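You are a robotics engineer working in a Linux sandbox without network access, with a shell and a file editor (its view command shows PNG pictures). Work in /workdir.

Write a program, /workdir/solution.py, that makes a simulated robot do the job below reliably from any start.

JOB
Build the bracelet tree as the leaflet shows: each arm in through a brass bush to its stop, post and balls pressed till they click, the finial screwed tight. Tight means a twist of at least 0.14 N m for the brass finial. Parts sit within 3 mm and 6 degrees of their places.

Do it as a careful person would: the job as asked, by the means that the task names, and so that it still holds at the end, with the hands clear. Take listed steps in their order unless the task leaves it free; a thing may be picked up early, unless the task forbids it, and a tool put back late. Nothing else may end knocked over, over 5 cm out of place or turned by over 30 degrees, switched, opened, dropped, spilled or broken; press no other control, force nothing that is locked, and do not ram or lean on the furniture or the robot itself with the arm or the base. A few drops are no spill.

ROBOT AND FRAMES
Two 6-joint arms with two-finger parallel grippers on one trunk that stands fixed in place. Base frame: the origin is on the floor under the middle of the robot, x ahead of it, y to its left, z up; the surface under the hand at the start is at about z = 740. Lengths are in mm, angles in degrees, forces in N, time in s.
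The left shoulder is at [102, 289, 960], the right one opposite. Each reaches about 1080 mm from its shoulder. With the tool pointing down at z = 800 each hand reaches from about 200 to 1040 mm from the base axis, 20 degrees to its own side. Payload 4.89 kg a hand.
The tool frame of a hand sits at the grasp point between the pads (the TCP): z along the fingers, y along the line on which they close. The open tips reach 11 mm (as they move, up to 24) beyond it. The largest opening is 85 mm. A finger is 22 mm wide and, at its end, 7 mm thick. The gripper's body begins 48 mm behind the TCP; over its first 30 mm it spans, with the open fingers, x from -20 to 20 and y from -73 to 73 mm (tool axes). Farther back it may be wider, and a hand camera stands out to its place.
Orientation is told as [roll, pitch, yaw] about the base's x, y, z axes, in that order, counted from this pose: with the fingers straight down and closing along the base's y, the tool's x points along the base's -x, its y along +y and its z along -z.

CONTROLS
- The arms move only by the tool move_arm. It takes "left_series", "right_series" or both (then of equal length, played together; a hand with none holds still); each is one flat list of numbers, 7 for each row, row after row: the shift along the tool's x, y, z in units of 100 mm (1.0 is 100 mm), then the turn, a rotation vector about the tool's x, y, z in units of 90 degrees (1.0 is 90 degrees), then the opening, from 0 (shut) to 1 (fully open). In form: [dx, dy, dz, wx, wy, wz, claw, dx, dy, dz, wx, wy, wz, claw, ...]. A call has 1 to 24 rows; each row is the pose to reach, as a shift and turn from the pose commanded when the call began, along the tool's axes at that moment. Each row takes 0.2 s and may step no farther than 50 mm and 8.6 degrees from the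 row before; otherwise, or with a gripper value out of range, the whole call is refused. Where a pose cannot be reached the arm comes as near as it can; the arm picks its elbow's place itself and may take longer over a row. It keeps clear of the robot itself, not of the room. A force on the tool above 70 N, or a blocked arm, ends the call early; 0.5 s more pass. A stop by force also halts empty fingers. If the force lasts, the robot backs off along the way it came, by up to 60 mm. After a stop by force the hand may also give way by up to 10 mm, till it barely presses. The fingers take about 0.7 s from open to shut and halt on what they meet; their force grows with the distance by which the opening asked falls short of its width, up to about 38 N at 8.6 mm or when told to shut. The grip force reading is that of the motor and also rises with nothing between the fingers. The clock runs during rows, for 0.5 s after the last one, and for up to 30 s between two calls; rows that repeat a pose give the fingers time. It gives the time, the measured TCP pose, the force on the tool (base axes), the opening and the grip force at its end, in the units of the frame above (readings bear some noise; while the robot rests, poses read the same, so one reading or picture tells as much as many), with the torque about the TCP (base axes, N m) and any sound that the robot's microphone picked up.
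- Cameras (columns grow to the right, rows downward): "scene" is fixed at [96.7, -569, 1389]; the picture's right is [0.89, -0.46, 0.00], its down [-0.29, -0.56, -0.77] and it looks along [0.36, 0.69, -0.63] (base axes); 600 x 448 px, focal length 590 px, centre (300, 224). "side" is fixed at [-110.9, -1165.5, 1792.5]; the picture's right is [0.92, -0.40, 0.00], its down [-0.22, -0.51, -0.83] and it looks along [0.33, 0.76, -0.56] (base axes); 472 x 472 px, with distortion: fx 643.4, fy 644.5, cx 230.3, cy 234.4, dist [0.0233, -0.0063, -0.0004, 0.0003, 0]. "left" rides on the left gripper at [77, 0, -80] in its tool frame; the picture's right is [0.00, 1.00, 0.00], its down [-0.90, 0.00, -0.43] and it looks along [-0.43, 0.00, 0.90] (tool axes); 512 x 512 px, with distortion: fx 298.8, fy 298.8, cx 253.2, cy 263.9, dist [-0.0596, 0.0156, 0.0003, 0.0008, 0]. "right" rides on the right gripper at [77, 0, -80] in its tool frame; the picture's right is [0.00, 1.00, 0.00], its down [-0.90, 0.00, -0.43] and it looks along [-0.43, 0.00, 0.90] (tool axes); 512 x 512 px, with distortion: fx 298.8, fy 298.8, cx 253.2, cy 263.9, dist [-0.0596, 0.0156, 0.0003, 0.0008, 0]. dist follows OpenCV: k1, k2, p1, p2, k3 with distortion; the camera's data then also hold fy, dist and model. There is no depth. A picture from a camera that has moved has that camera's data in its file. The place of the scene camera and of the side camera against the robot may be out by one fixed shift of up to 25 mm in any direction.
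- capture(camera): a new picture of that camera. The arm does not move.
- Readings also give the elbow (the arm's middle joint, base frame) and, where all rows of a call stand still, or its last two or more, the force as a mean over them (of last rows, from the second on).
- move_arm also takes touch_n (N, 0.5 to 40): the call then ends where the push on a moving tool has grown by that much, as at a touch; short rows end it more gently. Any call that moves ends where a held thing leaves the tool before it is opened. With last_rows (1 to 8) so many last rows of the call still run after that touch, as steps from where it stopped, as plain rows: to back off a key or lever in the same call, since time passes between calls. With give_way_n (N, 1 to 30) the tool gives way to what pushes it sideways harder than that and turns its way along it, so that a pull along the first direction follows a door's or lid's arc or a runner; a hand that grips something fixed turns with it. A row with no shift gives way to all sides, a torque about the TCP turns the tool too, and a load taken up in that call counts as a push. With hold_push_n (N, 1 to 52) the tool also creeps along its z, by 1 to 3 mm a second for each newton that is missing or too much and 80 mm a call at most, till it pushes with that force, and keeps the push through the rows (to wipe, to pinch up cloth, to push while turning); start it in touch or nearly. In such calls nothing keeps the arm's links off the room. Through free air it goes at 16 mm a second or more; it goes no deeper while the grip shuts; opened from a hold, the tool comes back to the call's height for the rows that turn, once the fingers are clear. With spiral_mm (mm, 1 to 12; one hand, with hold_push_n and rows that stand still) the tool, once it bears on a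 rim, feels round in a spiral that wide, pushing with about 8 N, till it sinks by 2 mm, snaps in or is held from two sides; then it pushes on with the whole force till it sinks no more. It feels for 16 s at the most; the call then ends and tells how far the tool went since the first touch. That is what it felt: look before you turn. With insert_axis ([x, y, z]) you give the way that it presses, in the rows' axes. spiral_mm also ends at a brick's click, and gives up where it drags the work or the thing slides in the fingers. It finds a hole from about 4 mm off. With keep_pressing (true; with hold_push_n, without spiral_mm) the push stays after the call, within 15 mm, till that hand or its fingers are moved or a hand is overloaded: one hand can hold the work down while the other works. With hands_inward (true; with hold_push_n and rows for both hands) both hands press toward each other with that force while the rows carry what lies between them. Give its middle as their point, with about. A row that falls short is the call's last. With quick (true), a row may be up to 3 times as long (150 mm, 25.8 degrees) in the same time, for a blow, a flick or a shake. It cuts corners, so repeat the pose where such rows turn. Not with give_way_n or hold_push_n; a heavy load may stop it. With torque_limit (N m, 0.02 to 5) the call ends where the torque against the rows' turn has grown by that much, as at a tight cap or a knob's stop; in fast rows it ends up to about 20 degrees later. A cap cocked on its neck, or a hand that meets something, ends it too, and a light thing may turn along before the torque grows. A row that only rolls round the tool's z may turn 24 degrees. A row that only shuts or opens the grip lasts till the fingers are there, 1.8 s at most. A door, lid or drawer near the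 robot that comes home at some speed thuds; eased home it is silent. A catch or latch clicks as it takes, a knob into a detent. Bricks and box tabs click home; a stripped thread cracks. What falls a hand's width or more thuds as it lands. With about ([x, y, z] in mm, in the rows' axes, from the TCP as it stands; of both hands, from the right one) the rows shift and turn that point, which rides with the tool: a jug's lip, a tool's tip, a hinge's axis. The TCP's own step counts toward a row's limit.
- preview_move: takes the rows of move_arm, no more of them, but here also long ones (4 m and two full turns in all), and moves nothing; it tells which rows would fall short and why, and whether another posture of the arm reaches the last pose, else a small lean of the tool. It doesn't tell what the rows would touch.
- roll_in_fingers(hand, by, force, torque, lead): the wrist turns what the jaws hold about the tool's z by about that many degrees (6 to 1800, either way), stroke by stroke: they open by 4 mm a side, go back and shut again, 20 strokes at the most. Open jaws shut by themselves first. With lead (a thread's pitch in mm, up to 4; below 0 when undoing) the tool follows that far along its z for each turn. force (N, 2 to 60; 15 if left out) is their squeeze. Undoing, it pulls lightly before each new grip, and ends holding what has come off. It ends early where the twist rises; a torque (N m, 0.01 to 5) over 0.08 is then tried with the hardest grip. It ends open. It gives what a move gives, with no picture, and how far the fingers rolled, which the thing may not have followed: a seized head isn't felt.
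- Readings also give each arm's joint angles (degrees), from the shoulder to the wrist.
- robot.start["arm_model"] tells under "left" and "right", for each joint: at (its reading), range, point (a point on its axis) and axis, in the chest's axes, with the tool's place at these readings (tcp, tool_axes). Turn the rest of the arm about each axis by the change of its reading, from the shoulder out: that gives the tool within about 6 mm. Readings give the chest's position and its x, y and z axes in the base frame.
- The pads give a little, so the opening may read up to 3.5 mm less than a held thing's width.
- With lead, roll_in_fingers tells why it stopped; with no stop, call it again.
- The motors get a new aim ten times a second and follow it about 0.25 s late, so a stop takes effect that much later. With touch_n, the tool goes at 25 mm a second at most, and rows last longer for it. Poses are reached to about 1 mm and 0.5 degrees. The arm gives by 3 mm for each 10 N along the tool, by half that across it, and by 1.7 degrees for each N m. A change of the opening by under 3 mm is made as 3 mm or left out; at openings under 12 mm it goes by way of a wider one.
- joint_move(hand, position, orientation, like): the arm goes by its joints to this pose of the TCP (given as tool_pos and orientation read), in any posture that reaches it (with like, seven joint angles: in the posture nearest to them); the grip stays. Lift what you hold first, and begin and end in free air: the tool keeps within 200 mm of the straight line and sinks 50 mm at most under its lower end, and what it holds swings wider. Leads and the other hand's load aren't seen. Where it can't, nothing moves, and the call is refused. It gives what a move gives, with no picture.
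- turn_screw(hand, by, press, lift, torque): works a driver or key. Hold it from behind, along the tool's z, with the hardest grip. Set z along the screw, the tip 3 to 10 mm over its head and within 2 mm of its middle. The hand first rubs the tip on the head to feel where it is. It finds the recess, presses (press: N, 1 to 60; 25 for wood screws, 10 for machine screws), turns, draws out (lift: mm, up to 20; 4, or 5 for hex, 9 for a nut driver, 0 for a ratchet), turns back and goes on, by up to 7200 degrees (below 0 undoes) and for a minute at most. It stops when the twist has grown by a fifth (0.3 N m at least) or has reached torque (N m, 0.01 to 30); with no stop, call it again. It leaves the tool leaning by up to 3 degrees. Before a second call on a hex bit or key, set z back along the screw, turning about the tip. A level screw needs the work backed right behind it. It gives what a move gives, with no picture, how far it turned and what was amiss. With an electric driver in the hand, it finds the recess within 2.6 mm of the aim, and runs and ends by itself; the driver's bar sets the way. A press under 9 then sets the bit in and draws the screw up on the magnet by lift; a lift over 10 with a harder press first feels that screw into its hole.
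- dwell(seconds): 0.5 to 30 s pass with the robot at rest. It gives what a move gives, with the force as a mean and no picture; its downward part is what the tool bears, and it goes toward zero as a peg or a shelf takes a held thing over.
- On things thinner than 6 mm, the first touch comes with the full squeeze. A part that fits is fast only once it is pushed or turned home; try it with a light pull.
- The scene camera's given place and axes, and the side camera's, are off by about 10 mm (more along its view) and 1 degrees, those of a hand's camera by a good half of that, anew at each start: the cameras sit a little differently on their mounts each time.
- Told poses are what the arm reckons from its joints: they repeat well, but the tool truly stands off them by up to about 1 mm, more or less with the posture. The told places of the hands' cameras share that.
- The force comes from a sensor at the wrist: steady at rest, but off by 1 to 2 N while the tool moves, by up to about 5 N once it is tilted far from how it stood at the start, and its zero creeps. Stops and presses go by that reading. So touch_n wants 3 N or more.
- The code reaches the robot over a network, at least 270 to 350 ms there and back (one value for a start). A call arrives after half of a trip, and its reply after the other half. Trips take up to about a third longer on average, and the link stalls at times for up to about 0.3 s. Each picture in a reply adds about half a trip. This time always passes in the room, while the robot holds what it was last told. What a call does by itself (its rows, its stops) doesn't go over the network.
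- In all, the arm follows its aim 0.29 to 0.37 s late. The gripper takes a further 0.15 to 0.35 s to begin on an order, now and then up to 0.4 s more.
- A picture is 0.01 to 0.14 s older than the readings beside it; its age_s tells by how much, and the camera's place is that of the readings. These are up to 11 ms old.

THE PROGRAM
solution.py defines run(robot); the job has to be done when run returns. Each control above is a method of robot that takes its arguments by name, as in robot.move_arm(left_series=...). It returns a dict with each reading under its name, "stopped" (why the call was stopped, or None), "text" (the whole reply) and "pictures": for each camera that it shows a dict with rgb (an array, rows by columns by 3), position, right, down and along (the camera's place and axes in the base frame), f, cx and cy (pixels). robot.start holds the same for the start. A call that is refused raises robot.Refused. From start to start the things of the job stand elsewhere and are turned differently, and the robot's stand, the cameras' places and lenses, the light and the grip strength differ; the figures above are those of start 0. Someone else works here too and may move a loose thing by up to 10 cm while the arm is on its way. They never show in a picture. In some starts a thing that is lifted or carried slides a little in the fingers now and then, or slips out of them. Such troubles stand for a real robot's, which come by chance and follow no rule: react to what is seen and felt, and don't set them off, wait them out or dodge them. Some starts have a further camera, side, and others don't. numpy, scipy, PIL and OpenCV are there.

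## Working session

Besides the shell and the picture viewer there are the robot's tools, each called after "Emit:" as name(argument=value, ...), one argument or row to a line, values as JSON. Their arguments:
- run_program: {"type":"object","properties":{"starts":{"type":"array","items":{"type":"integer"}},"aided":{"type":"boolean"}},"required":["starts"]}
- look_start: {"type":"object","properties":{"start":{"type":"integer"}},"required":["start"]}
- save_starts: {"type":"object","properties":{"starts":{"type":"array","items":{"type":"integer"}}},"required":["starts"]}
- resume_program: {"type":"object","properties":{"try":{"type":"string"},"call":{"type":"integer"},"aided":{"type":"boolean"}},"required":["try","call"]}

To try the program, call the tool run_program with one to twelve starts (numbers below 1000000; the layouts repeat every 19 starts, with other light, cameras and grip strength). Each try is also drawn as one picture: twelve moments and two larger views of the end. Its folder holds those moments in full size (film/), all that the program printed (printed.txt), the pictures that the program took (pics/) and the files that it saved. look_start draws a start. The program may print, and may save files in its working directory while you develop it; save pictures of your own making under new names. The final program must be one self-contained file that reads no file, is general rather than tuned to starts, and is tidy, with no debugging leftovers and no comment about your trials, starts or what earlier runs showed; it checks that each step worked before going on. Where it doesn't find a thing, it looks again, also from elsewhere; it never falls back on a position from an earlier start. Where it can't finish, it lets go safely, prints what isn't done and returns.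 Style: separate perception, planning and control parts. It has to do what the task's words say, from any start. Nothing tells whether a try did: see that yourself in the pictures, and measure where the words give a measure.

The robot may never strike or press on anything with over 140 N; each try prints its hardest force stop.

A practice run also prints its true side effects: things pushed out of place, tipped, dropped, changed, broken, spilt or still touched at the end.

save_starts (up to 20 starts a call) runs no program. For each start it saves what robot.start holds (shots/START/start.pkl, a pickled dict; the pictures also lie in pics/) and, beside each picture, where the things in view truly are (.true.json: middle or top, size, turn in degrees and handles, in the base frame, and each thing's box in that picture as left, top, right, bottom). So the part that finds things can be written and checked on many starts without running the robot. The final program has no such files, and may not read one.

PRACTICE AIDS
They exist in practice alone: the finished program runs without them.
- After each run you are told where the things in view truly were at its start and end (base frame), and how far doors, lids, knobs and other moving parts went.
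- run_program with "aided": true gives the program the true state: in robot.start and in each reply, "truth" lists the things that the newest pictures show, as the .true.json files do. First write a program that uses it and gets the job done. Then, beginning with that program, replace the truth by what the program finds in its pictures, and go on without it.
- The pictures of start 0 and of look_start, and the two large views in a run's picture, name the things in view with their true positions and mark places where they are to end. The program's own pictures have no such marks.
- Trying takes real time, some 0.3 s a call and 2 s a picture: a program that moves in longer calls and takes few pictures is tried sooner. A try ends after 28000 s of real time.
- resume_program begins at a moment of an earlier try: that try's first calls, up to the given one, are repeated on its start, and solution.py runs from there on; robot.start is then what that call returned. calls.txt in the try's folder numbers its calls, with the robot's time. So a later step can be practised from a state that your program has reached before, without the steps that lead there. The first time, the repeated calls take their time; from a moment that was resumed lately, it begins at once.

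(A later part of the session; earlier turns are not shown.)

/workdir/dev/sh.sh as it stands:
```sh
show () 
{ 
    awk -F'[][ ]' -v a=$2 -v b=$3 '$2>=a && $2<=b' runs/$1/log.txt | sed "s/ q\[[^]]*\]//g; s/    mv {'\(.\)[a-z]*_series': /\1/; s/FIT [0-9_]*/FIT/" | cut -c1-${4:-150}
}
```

View /workdir/v/a.png

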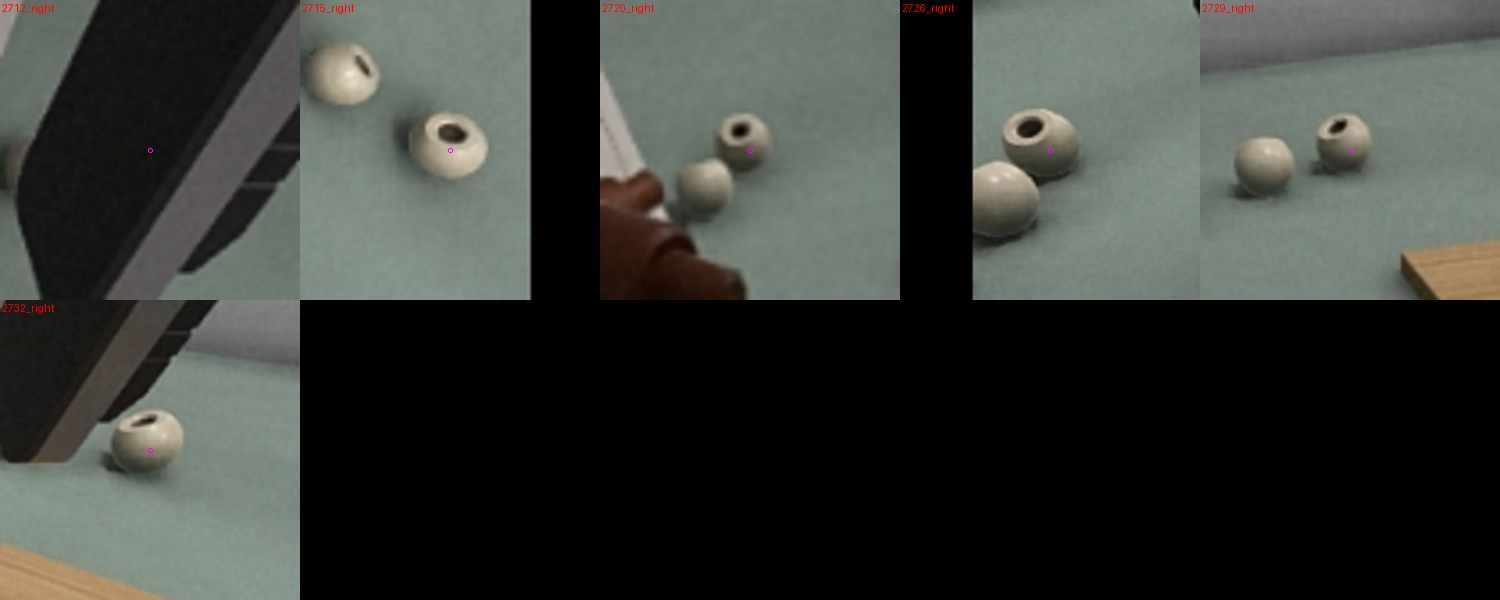

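```bash
cd /workdir; . dev/sh.sh; grep -v " mv " runs/031_start55/log.txt | awk -F'[][ ]' '$2>=1170 && $2<=2600' | cut -c1-170; echo; show 031_start55 1460 1467; echo; show 031_start55 2240 2249; echo; show 031_start44 2610 2620;  echo; show 031_start59 4118 4126
```

```text
[1171 2287s] FAULT drop end [ 596.21 -273.63  767.  ]
[1173 2291s]     dwell {'seconds': 1.0}   
[1173 2291s] setback: the ball slipped (injected)
[1208 2354s] FIT 1208_043 ball s0.89 n148 moved [-0.11  0.49  0.08] turn [ 0.  0. -0.] err [ 0.38 -0.7   2.24] yaw 46.0 tilt 120
[1243 2419s] FIT 1243_044 ball s0.18 n186 moved [ 0.89  4.48 -0.26] turn [-0.  0.  0.] err [-10.12  -8.8   11.95] yaw 46.0 tilt 120
[1278 2487s] FIT 1278_045 ball s1.00 n37 moved [ 0.36 -0.62 -1.16] turn [ 0.  0. -0.] err [-0.68  0.1   0.14] yaw 102.0 tilt 152
[1324 2577s] FIT 1324_046 ball s0.88 n222 moved [ 0.06  0.17 -0.14] turn [0. 0. 0.] err [-1.32 -1.14  2.03] yaw 19.0 tilt 120
[1371 2665s] FIT 1371_047 ball s0.95 n37 moved [-0.68 -1.2  -0.95] turn [0. 0. 0.] err [-1.57 -1.59 -0.42] yaw 19.0 tilt 120
[1417 2743s] FIT 1417_048 ball s0.96 n222 moved [-0.08  0.67  0.12] turn [0. 0. 0.] err [ 0.36 -1.69  1.38] yaw 9.0 tilt 97
[1455 2811s] FIT 1455_049 ball s1.00 n37 moved [ 0.18  0.19 -0.85] turn [-0. -0. -0.] err [ 0.45 -0.63 -0.98] yaw 9.0 tilt 97
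[1467 2837s] setback: the ball slipped out of the right hand
[1502 2897s] FIT 1502_050 ball s0.92 n130 moved [ 0.08  0.26 -0.92] turn [ 0.  0. -0.] err [0.24 0.55 2.77] yaw 4.0 tilt 152
[1521 2936s] FIT 1521_051 ball s1.00 n37 moved [0.06 0.05 0.57] turn [0. 0. 0.] err [-0.6   0.34  1.17] yaw 161.0 tilt 152
[1575 3051s] FIT 1575_052 ball s0.96 n56 moved [  4.79  -0.95 -10.38] turn [ 0.  0. -0.] err [-0.46  0.93  2.22] yaw 74.0 tilt 120
[1599 3096s] FIT 1599_053 ball s0.91 n222 moved [-0.11  0.46  1.36] turn [0. 0. 0.] err [1.31 1.19 2.2 ] yaw -60.0 tilt 120
[1616 3136s] FIT 1616_054 ball s1.00 n37 moved [0.72 0.03 0.01] turn [-0.  0. -0.] err [1.33 0.7  0.72] yaw -60.0 tilt 120
[1672 3250s] FIT 1672_055 ball s0.96 n55 moved [ 4.02 -0.76 -8.95] turn [ 0. -0.  0.] err [-0.54  0.93  2.22] yaw 74.0 tilt 120
[1694 3292s] FIT 1694_056 ball s0.87 n222 moved [ 0.28 -0.18  0.24] turn [0. 0. 0.] err [ 0.47 -0.32  0.22] yaw -41.0 tilt 0
[1737 3372s] FIT 1737_057 ball s0.61 n148 moved [ 7.97 -4.69 -7.67] turn [0. 0. 0.] err [1.04 0.02 2.4 ] yaw 46.0 tilt 120
[1745 3393s] FIT 1745_058 ball s1.00 n37 moved [ 0.16 -0.76  0.15] turn [-0.  0.  0.] err [ 0.63 -1.08  0.37] yaw -41.0 tilt 0
[1777 3459s] FIT 1777_059 post s0.94 n143 moved [-0.02 -0.16  0.18] turn [0.01 0.08 0.01] err [-0.42 -1.33  0.18] yaw 176.0 tilt 0
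[1793 3486s] FIT 1793_060 arm s0.85 n73 moved [-0.31  0.05  0.93] turn [0.04 0.05 0.  ] err [-1.4  -1.49  0.85] yaw 177.0 tilt 90
[1796 3494s] FAULT drop edge [232.77 135.14 758.  ]
[1798 3498s]     dwell {'seconds': 1.0}   
[1798 3498s] setback: the ball slipped (injected)
[1841 3579s] FIT 1841_061 ball s0.89 n222 moved [ 0.04 -0.22 -1.02] turn [ 0.  0. -0.] err [-0.35  1.99  1.48] yaw -157.0 tilt 97
[1889 3675s] FIT 1889_062 ball s0.36 n129 moved [-1.32 -4.41 -1.67] turn [ 0. -0.  0.] err [-9.6   1.11 10.07] yaw 46.0 tilt 120
[1984 3845s] setback: 1 of the balls not found
[2018 3905s] FIT 2018_063 ball s0.90 n222 moved [ 0.42 -0.1  -0.76] turn [ 0.  0. -0.] err [-0.13  2.18  1.53] yaw -157.0 tilt 97
[2061 3993s] FIT 2061_064 ball s0.30 n126 moved [-1.32 -4.18 -1.8 ] turn [ 0. -0.  0.] err [-9.59  2.02 10.63] yaw 46.0 tilt 120
[2154 4164s] setback: 1 of the balls not found
[2186 4225s] FIT 2186_065 ball s0.88 n222 moved [ 0.54 -0.08 -1.4 ] turn [0. 0. 0.] err [-0.24  1.99  1.52] yaw -157.0 tilt 97
[2229 4312s] FIT 2229_066 ball s0.63 n148 moved [ 8.29 -4.79 -7.57] turn [0. 0. 0.] err [1.16 0.12 2.5 ] yaw 46.0 tilt 120
[2237 4338s] FIT 2237_067 ball s1.00 n37 moved [-0.08  0.04 -0.36] turn [-0. -0.  0.] err [ 0.03  1.24 -0.34] yaw -157.0 tilt 97
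[2249 4370s] setback: the ball slipped out of the right hand
[2288 4447s] FIT 2288_068 ball s0.83 n185 moved [-1.54 -1.43  3.19] turn [ 0.  0. -0.] err [-1.25  0.42  1.65] yaw 171.0 tilt 120
[2322 4510s] FIT 2322_069 ball s0.92 n148 moved [ 3.67 -3.14 -7.06] turn [0. 0. 0.] err [ 0.57 -0.64  2.12] yaw 46.0 tilt 120
[2421 4676s] setback: 1 of the balls not found
[2455 4749s] FIT 2455_070 ball s0.84 n185 moved [-1.82 -0.87  3.01] turn [0. 0. 0.] err [-1.23  0.65  1.61] yaw 171.0 tilt 120
[2487 4806s] FIT 2487_071 ball s0.62 n148 moved [ 8.86 -4.4  -6.94] turn [ 0.  0. -0.] err [1.31 0.12 2.96] yaw 46.0 tilt 120
[2586 4972s] setback: 1 of the balls not found

[1460 2820s] r2} [ 500.7 -159.   766.6] F[ 0.  -0.3 -0.3] o42.1   
[1461 2823s] r3} [ 500.6 -159.   766.6] F[-0.2 -0.3 -0.6] o23.2   
[1462 2825s] r5} [ 500.5 -159.   782. ] F[ 0.2  0.  -0.8] o23.2   
[1463 2826s] r3} [ 501.  -159.1  806.9] F[ 0.1 -0.2 -1.1] o23.2   
[1465 2834s] r19} [ 507.3 -131.7  807.8] F[ 0.  -0.7 -0.7] o23.2   
[1467 2837s] r17} [ 508.6 -120.   807.7] F[-0.4 -0.1 -0.3] o0.0 stopped in row 8 (right hand): the held thing left the tool  
[1467 2837s] setback: the ball slipped out of the right hand

[2240 4345s] r2} [236.8 124.6 768.4] F[-2.3 -1.1 -0.9] o42.3   
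[2241 4346s] r2} [235.6 125.  766.7] F[-2.1 -1.2 -0.8] o42.3   
[2242 4348s] r2} [236.9 124.6 766.5] F[-2.2 -1.  -0.7] o42.3   
[2243 4349s] r2} [235.7 124.8 765.8] F[-2.1 -1.  -0.8] o42.3   
[2244 4350s] r2} [235.7 124.8 765.8] F[-2.2 -0.9 -0.5] o42.3   
[2245 4353s] r3} [235.8 124.8 766. ] F[-2.1 -0.8 -0.1] o23.2   
[2246 4355s] r5} [236.1 124.5 781.9] F[-2.  -0.9 -1. ] o23.2   
[2247 4356s] r3} [235.9 124.5 808.5] F[-2.2 -1.2 -0.6] o23.2   
[2249 4370s] r24} [ 524.5   97.6 1095.5] F[-2.1 -0.5  0.5] o0.0 stopped in row 23 (right hand): the held thing left the tool thud, thud 
[2249 4370s] setback: the ball slipped out of the right hand

[2610 4907s] r2} [512.9 -67.3 766.5] F[-0.2 -0.5  0.9] o42.0   
[2611 4908s] r2} [513.  -67.4 766.5] F[-0.6  0.   0.9] o42.0   
[2612 4910s] r2} [512.7 -67.6 765.7] F[-0.3  0.   1. ] o42.0   
[2613 4911s] r2} [512.8 -67.4 765.8] F[ 0.1 -0.7  0.8] o42.0   
[2614 4913s] r3} [512.8 -67.5 765.8] F[ 0.2 -0.4  1.2] o23.2   
[2615 4915s] r5} [513.6 -66.9 782.2] F[ 0.2 -0.4  0.7] o23.2   
[2616 4916s] r3} [512.6 -67.6 806.3] F[ 0.  -0.2  0.4] o23.2   
[2618 4924s] r22} [ 604.3 -109.   990.2] F[0.8 0.4 0.3] o23.2   
[2620 4928s] r18} [510.2 -61.6 880.7] F[1.1 0.  0.1] o0.0 stopped in row 17 (right hand): the held thing left the tool thud 
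[2620 4928s] setback: the ball slipped out of the right hand

[4118 7784s] r5} [ 611.3 -196.3  782.6] F[ 1.6  0.9 -1.2] o23.2   
[4119 7785s] r3} [ 610.6 -197.2  805.7] F[ 1.6 -0.2 -1. ] o23.2   
[4121 7793s] r21} [ 534.3 -214.   909.4] F[ 1.7 -1.  -0.3] o23.2   
[4123 7799s] r24} [ 358.3 -114.4  808. ] F[2.3 0.6 0.6] o23.2   
[4125 7801s] r2} [ 344.2 -119.   800.7] F[ 1.5  0.4 -0.5] o23.2   
[4126 7802s] r2} [ 344.  -118.9  785.4] F[ 1.9  0.1 -0.1] o0.0 stopped in row 2 (right hand): the held thing left the tool  
[4126 7802s] setback: the ball slipped out of the right hand
```

```bash
cd /workdir; . dev/sh.sh; grep -v " mv " runs/031_start59/log.txt | awk -F'[][ ]' '($2>=3100 && $2<=3360) || ($2>=3860 && $2<=4000)' | cut -c1-170; show 031_start59 3258 3266
```

```text
[3104 5805s] FIT 3104_099 ball s0.78 n167 moved [-0.33  0.65  1.61] turn [0. 0. 0.] err [ 0.5  -1.83  2.28] yaw -1.0 tilt 120
[3124 5844s] FIT 3124_100 ball s0.92 n37 moved [-0.07 -0.05 -0.16] turn [ 0. -0. -0.] err [ 0.08 -1.09  0.62] yaw -1.0 tilt 120
[3170 5921s] FIT 3170_101 ball s0.88 n222 moved [-0.3   0.14 -0.6 ] turn [ 0.  0. -0.] err [-0.15 -0.23 -0.15] yaw 173.0 tilt 0
[3189 5956s] FIT 3189_102 ball s0.92 n37 moved [ 0.82 -0.28 -0.14] turn [-0.  0.  0.] err [ 0.68 -0.51 -0.29] yaw 173.0 tilt 0
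[3210 5996s] FIT 3210_103 post s0.89 n176 moved [-0.1   0.65  0.39] turn [-0.05 -0.04 -1.27] err [-0.44 -1.49  0.39] yaw -95.0 tilt 0
[3222 6018s] FIT 3222_104 arm s0.97 n71 moved [ 1.39  1.05 -0.34] turn [-0.01 -0.51 -0.  ] err [ 0.66 -1.69  0.44] yaw 174.0 tilt 90
[3225 6021s] FIT 3225_105 ball s1.00 n23 moved [-0.09 -0.61 -0.4 ] turn [-0.  0. -0.] err [ 0.68 -0.59  0.28] yaw -6.0 tilt 90
[3255 6069s] STEP 13 ball on arm 3
[3264 6091s] FIT 3264_106 ball s0.84 n37 moved [-0.08  0.35 -0.77] turn [ 0.  0. -0.] err [ 0.23 -1.69 -0.53] yaw -1.0 tilt 89
[3266 6095s] setback: the fingers met something above the ball
[3302 6168s] FIT 3302_107 ball s0.90 n185 moved [0.3  0.69 0.22] turn [0. 0. 0.] err [ 0.7  -2.31  1.27] yaw 0.0 tilt 89
[3306 6180s] FIT 3306_108 ball s0.84 n37 moved [-0.06 -0.   -1.37] turn [ 0.  0. -0.] err [ 0.54 -1.32 -1.1 ] yaw 0.0 tilt 89
[3308 6184s] setback: the fingers met something above the ball
[3346 6256s] FIT 3346_109 ball s0.90 n185 moved [0.25 0.48 0.31] turn [0. 0. 0.] err [ 0.77 -2.38  1.18] yaw 1.0 tilt 90
[3354 6275s] FIT 3354_110 ball s0.92 n37 moved [-0.05  0.58 -0.58] turn [-0. -0. -0.] err [ 0.73 -0.79 -0.4 ] yaw 1.0 tilt 90
[3356 6280s] setback: the fingers met something above the ball
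[3860 7294s] FIT 3860_132 ball s0.86 n37 moved [ 0.82 -0.07 -0.6 ] turn [-0. -0. -0.] err [ 1.38 -1.23 -0.59] yaw 22.0 tilt 97
[3862 7299s] setback: the fingers met something above the ball
[3900 7369s] FIT 3900_133 ball s0.90 n185 moved [0.07 0.41 0.63] turn [0. 0. 0.] err [ 0.69 -2.28  1.08] yaw 22.0 tilt 97
[3908 7387s] FIT 3908_134 ball s0.84 n37 moved [ 0.81  0.17 -1.03] turn [ 0.  0. -0.] err [ 1.5  -1.1  -0.96] yaw 22.0 tilt 97
[3910 7392s] setback: the fingers met something above the ball
[3946 7460s] FIT 3946_135 ball s0.91 n185 moved [-0.06  0.44  0.64] turn [0. 0. 0.] err [ 0.5  -2.37  1.  ] yaw 22.0 tilt 97
[3952 7478s] FIT 3952_136 ball s0.89 n37 moved [ 0.8   0.03 -0.68] turn [ 0. -0.  0.] err [ 1.3  -1.34 -0.68] yaw 22.0 tilt 97
[3998 7564s] FIT 3998_137 ball s0.90 n222 moved [-0.5   0.46  0.15] turn [ 0.  0. -0.] err [ 1.83 -0.46  1.04] yaw -117.0 tilt 97
[3259 6083s] r17} [ 455.1 -418.7  920.1] F[ 0.8 -0.1  0.2] o42.0   
[3261 6088s] r19} [ 422.4 -495.9  825.7] F[ 0.6 -1.1  1.7] o42.0   
[3263 6091s] r6} [ 444.6 -508.4  838. ] F[ 0.4 -1.   0.3] o42.0   
[3264 6091s] FIT ball s0.84 n37 moved [-0.08  0.35 -0.77] turn [ 0.  0. -0.] err [ 0.23 -1.69 -0.53] yaw -1.0 tilt 89
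[3265 6093s] r3} [ 443.9 -508.3  807.6] F[ 0.6 -1.2  1.2] o42.0   
[3266 6095s] r10, 'touch_n': 7} [ 444.3 -508.3  774.5] F[ 0.7 -1.1  3.3] o42.5 stopped in row 9 (right hand): the force on the tool changed by as much
[3266 6095s] setback: the fingers met something above the ball
```

```bash
cd /workdir; for d in runs/02[4-9]* runs/03*; do if [ -f $d/log.txt ]; then awk -v d=$d '/STEP/{step=$4} /left the tool/{line=$0} /slipped out/{ match(line,/\[[ 0-9.-]+\] F/); print d, "step",step, $1, $5, substr(line,RSTART,RLENGTH-2), (line ~ /thud/ ? "thud":"")}' $d/log.txt; fi; done; ls -d runs/02[4-9]* runs/03* | wc -l
```

```text
runs/026_start19 step 3 [175 collar [443.3 118.7 936.5] thud
runs/026_start19 step 9 [649 ball [545.4 -19.2 889.8] thud
runs/026_start19 step 13 [1023 ball [541.8 -97.1 833.2] 
runs/026_start19 step 13 [1071 ball [ 548.9 -101.9  840.1] thud
runs/026_start34 step 3 [179 collar [467.9 -47.5 934.3] thud
runs/028_start22 step 9 [780 ball [450.5 -79.5 889.9] thud
runs/028_start25 step 10 [819 ball [512.1 -75.9 946.6] thud
runs/029_start28 step 9 [692 ball [ 489.5 -110.3  855.7] thud
runs/029_start28 step 13 [1387 ball [599.   92.8 839.6] 
runs/029_start28 step 13 [1499 ball [570.6 285.7 834.9] 
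runs/030_start33 step 9 [600 ball [ 527.8 -171.2  905.4] thud
runs/030_start33 step 13 [1222 ball [ 536.7 -258.6 1110.9] thud
runs/030_start36 step 2 [114 post [ 363.8 -154.8  842.2] 
runs/030_start36 step 10 [824 ball [ 474.8 -161.7  858.2] thud
runs/031_start44 step 9 [2620 ball [510.2 -61.6 880.7] thud
runs/031_start55 step 9 [1467 ball [ 508.6 -120.   807.7] 
runs/031_start55 step 9 [2249 ball [ 524.5   97.6 1095.5] thud
runs/031_start59 step 13 [4126 ball [ 344.  -118.9  785.4] 
38
```

```bash
cd /workdir; cat dev/mock.py; . dev/sh.sh; for r in 031_start59 031_start55; do awk '/o23.2/ && / mv /' runs/$r/log.txt | grep -v "'left" | sed 's/.*} \[\([^]]*\)\].*/\1/' | awk '{printf "%d ", $3}' | fold -w 200; echo; done
```

```text
"""python3 dev/mock.py LAYOUTS [seed]: kinematic mock of the job after the survey"""
import glob,os,sys,pickle,time,traceback
for _f in sorted(glob.glob('/workdir/src/*.py')): exec(compile(open(_f).read(),_f,'exec'))
np.set_printoptions(precision=1,suppress=True,linewidth=200)
SH={s.name:s for s in KIT}
V=int(os.environ.get('V',0))
def furniture_of(L):
    F=Solids(*L['room']); return F[:4]+leaflet_solids(L['leaflet'])+F[6:]
class Refused(Exception): pass
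class Robot:
    Refused=Refused
    def __init__(s,L):
        s.kin={'left':Kinematics((60,420,960)),'right':Kinematics((60,-420,960))}
        s.pose=dict(zip(HANDS,L['hands'])); s.open={h:85. for h in HANDS}; s.t=0; s.calls=0; s.worst={}; s.A=None; s.carry=[]; s.heard=''
        pic=dict(f=298.8,cx=253.2,cy=263.9,rgb=np.zeros((512,512,3),np.uint8))
        s.start={**s.reply(),'chest position':[0,0,0],'arm_model':{h:{'point':[s.kin[h].base]} for h in HANDS},'pictures':{h:pic for h in HANDS}}
    def reply(s,**k):
        r=dict(stopped=None,text='',heard=s.heard); s.heard=''; s.calls+=1; s.t+=0.9
        for h in HANDS:
            p=s.pose[h]; q=s.kin[h].inverse(p)
            r.update({h+'_tool_pos':p[:3,3],h+'_orientation':Rotation.from_matrix(p[:3,:3]@leaning(0,0).T).as_euler('xyz',degrees=True),
              h+'_joint angles':np.insert(q,2,0),h+'_opening':s.open[h],h+'_ft_force':[0,0,0]})
        return {**r,**k}
    def poses(s,h,series):
        rows=np.reshape(series,(-1,7)); assert len(rows)<=24
        P=[s.pose[h]@pose(r[:3]*100,rotation(r[3:6]*90)) for r in rows]
        for a,b in zip([s.pose[h]]+P,P):
            d,an=separation(a,b); assert d<50 and an<8.6,(d,an)
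        return P,rows[-1,6]
    def note(s,k,v):
        if v<s.worst.get(k,(99,))[0]: s.worst[k]=(round(float(v)),s.step,s.where())
    def where(s):
        return '/'.join([f.name for f in traceback.extract_stack() if f.filename.endswith('70_job.py')][-2:])
    def check(s,h,P):
        W=s.A.world; hand=s.A.hands[HANDS.index(h)]; other=W.other(hand); K=s.kin[h]
        Q=[K.inverse(p) for p in P]
        for q in Q:
            assert q is not None,'unreachable'
            s.note('limit',min((q-K.LOW).min(),(K.HIGH-q).min())+20)
        Q=np.array(Q); G=gripper_solids(round(s.open[h]))
        parts=W.part_solids([hand.load,other.load]); os_=other.solids+(other.load.solids if other.load else Solids())
        far=Solids(pose((0,0,-1e4)),[1,1,1],BOX,[0])
        def mk(carried,obst):
            p=Planner(hand,carried,obst); p.barred=[]; p.SELF_MARGIN=-1e9; return p
        s.note('links-parts',mk(G,far).working_at(parts).clearance(Q).min())
        s.note('room',mk(G+(hand.load.shape.solids.at(hand.load.offset) if hand.load else Solids()),W.furniture+STAND).clearance(Q).min())
        s.note('other',mk(G,os_).clearance(Q).min())
        s.note('table',min(G.at(p).bottom for p in P)-TABLE+20)
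        if len(s.A.tree)>1 and s.A.post.carrier is None:
            pl=mk(G[0:5],union(p.solids for p in s.A.tree)); s.note('palm-tree',pl.clearance(Q).min())
    def move_arm(s,**a):
        n=0
        for h in HANDS:
            if h+'_series' in a:
                P,claw=s.poses(h,a[h+'_series']); s.check(h,P); s.pose[h]=P[-1]; n=len(P)
                hand=s.A.hands[HANDS.index(h)]
                s.open[h]=claw*85 if claw>0 or not hand.load else hand.load.shape.width
                if claw==0 and s.grip.get(h): s.open[h]=s.grip[h]
                if claw>0: s.grip[h]=0
                if hand.load and not hand.way_out and s.slips and s.rng.random()<s.slips.get(hand.load.shape.name,0) and hand.position[2]>800:
                    s.open[h]=0; s.grip[h]=0; drop(s,hand.load)
        s.t+=0.2*n
        for h in HANDS:
            hand=s.A.hands[HANDS.index(h)]
            if h+'_series' in a and hand.load and hand.load.shape is BALL and not hand.way_out: s.carry+=[(hand.load.offset[:3,3]@p[2,:3]+p[2,3]-752) for p in P]
        return s.reply()
    def preview_move(s,**a): return s.reply()
    def dwell(s,seconds): return s.reply()
    def roll_in_fingers(s,**a): s.open[a['hand']]=36; s.grip[a['hand']]=0; return s.reply(stopped='twist')
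    def capture(s,camera):
        c=s.pose[camera]@CAMERA_MOUNT; s.pics+=1
        return s.reply(pictures={camera:dict(position=c[:3,3],along=c[:3,2],right=c[:3,0],rgb=None)})
def free_pose(R,part,centre,reach,tilt=0,keep=False):
    W=R.A.world
    for k in range(3000):
        at=upright(ORIGIN,R.rng.uniform(0,360))@pose(ORIGIN,RESTING[part.shape].pose[:3,:3])
        if keep: at=pose(ORIGIN,part.pose[:3,:3])
        at=pose(ORIGIN,rotation(tilt*heading(R.rng.uniform(0,360) if part.shape is not COLLAR else azimuth_of(at[:3,0]))))@at
        at=shifted(at,(centre+(reach+k/15)*R.rng.random()**.5*heading(R.rng.uniform(0,360)))*(1,1,0)-place(at,part.shape.middle))
        at=shifted(at,Z*(TABLE-part.shape.solids.at(at).bottom)); pts=part.shape.solids.at(at).spheres()
        if (W.room.space(pts[:,:3])-pts[:,3]).min()>0 and ((W.part_solids([part])+W.furniture).distance(pts[:,:3])-pts[:,3]).min()>3: return at
    raise Exception('no place')
def drop(R,part):
    tilt={'ball':R.rng.choice([0,90,120,152,180]),'finial':R.rng.choice([0,90,120]),'collar':R.rng.choice([0,0,90])}.get(part.shape.name,0)
    R.true[part]=free_pose(R,part,part.position,50,tilt); R.slips[part.shape.name]=0
    R.say('DROP',part.shape.name,R.true[part][:3,3],'tilt',tilt)
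def measure(subjects,views,slack=0.01):
    return [Fit(s.pose,[1]*50) for s in subjects]
def likeliest(shape,poses,*a): return Fit(poses[0],[1]*50)
def search(self,shape,count,centres):
    R=self.world.limbs[0].link.robot; lost=[p for p in self.world.loose(shape) if p.astray]
    self._overhead(self._nearest_hand(centres[0]),centres[0])
    for p in self.world.loose(shape):
        p.pose,p.astray=R.true.pop(p,p.pose),False
        if shape is FINIAL and RESTING[FINIAL].tilt(p.pose)<28: p.pose=upright(p.position*(1,1,0)+Z*max(TABLE,p.position[2]-3),0)
        if shape is BALL:
            if RESTING[BALL].tilt(p.pose)<28: p.pose=pose(p.position,rotation(180*Y))
            R.hole[tuple(p.position.round())]=p.pose[:3,2]
            if p in lost: self.examine(self.world.subject(p,[5,5,5,0,0,0]))
Sight.search=search
def hole_direction(centre,views):
    d=ROBOT.hole[tuple(centre.round())]; f=max([d@unit(v.pose[:3,3]-centre) for v in views],default=0)
    ROBOT.say('examine: views',len(views),'facing %.2f'%f,'hole',d); return d
FEED={(12,2,5):(12,0,0),(20,2,6):(10.5,7,1),(14,2,4):(14,0,0),(8,1.5,2.5):(4,3,0),(20,2.5,3):(20,0,0),(9,1.1,1.8):(4,2,0),(9,1.5,2.5):(9,0,0),(12,1,2.5):(1,3,0),(8,1,3):(3.3,3.5,0)}
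def find_tree(self,tree):
    for h in self.world.limbs: self.motion.park(h)
    with self.world.keeping_above(POST_HEIGHT+70): v=self._overhead(self._nearest_hand(tree[0].position),tree[0].position)
    if len(v)<2: ROBOT.say("find_tree views",len(v))
    tree[0].astray=False
Sight.find_tree=find_tree
def feed(self,way,*k):
    d,f,c=FEED[k]; self.shift(way*d); self.link.clicks+=c; self.link.robot.t+=12; return f
Hand.feed=feed
_clamp=Hand.clamp
def clamp(self,w): self.link.robot.grip[self.name]=w; _clamp(self,w)
Hand.clamp=clamp
def press_together(holder,presser,way,limit): presser.shift(way*4); return True
_tt=Assembly.turn_tree
def tt(self,turn): ROBOT.say('turn %.0f'%turn,quiet=True); ROBOT.turns.append(round(turn)); _tt(self,turn)
Assembly.turn_tree=tt
_pd=Handling.put_down
def pd(self,hand,e=None):
    p=hand.load; _pd(self,hand,e); ROBOT.say('laid',p.shape.name,'by',hand.name,p.position,'tilt %.0f'%RESTING[p.shape].tilt(p.pose))
Handling.put_down=pd
def trial(st,seed):
    global ROBOT
    L=pickle.load(open(f'/workdir/lay/{st}.pkl','rb')); R=ROBOT=Robot(L); A=R.A=Assembly(R); W=A.world; t0=time.time()
    R.grip,R.true,R.hole,R.turns,R.pics,R.rng,R.step={},{},{},[],0,np.random.default_rng(seed*100+st),0
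    out=[]
    def say(*a,quiet=False):
        if V or not quiet: out.append(f'   [{R.step}] '+' '.join(map(str,a)))
    R.say=say; globals()['print']=lambda *a: say(*a,R.last)
    W.room=Room.__new__(Room); W.room.spaces,W.room.low,W.room.high=L['spaces'],L['low'],L['high']
    W.furniture=furniture_of(L); W.parts=[Part(SH[n],p) for n,p in L['parts']]; A.sight.leaflet,A.sight.centre=L['leaflet'],L['centre']
    A.foot,A.post,A.finial=(W.loose(s)[0] for s in (FOOT,POST,FINIAL)); R.slips={}
    if seed:
        mode=os.environ.get('MODE','drop')
        if mode=='drop': R.slips={n:0.25 for n in R.rng.choice(['post','collar','arm','ball','finial'],5,replace=False)}
        else:
            for n in R.rng.choice(['post','collar','arm','ball','finial','foot'],3,replace=False):
                p=W.loose(SH[n])[0]; p.pose=free_pose(R,p,place(p.pose,p.shape.middle),100,keep=True); say('MOVED',n,p.position,quiet=True)
    ok=True; _i=Setback.__init__; R.last=''
    def init(s,*a): R.last=R.where(); Exception.__init__(s,*a)
    Setback.__init__=init
    try:
        for R.step,(name,step) in list(enumerate(A.steps()))[2:]: A.attempt(step)
    except Setback: ok=False
    except Exception: ok=False; say(traceback.format_exc()[-900:])
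    lim={'limit':20,'table':20.5,'links-parts':5,'room':5,'other':8,'palm-tree':5}
    o=[l for i,l in enumerate(out) if i==0 or l!=out[i-1]]
    sys.stdout.write(f"{st}/{seed} {'OK' if ok else 'FAIL@%d'%R.step} t{R.t:.0f} pics{R.pics} cpu{time.time()-t0:.0f} turns{R.turns} carry{np.histogram(R.carry,[-9,60,100,150,200,999])[0]} takers {[h.name[0] for h in A.takers.values()]} "+str({k:v for k,v in R.worst.items() if V or v[0]<lim[k]})+'\n'+''.join(l+'\n' for l in o)); sys.stdout.flush()
    return A
if __name__=='__main__':
    for seed in eval(sys.argv[2]) if len(sys.argv)>2 else [0]:
        for st in eval(sys.argv[1]): A=trial(st,seed)
773 790 813 844 783 774 790 814 849 789 772 788 812 843 784 765 781 805 1035 834 774 765 781 805 988 928 766 782 805 1056 837 803 843 802 786 762 762 765 781 806 887 856 889 889 889 889 890 889 889 88
9 889 889 890 889 889 889 889 767 782 806 807 808 793 768 768 767 782 807 856 801 786 761 762 766 782 805 838 802 787 761 761 765 781 806 838 801 786 761 761 765 782 806 1122 1171 1170 977 954 928 928
 929 928 928 928 928 928 928 928 927 927 767 783 806 801 786 761 761 767 783 808 808 794 769 769 766 782 805 909 808 800 765 781 806 926 1010 1009 1009 1009 1010 1009 1009 1009 1009 1009 1009 1010 100
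9 1009 
1022 843 782 979 844 784 774 790 813 833 833 772 767 782 807 804 788 763 763 765 766 782 806 807 767 782 804 1103 1148 1168 939 939 914 827 767 766 781 808 
```

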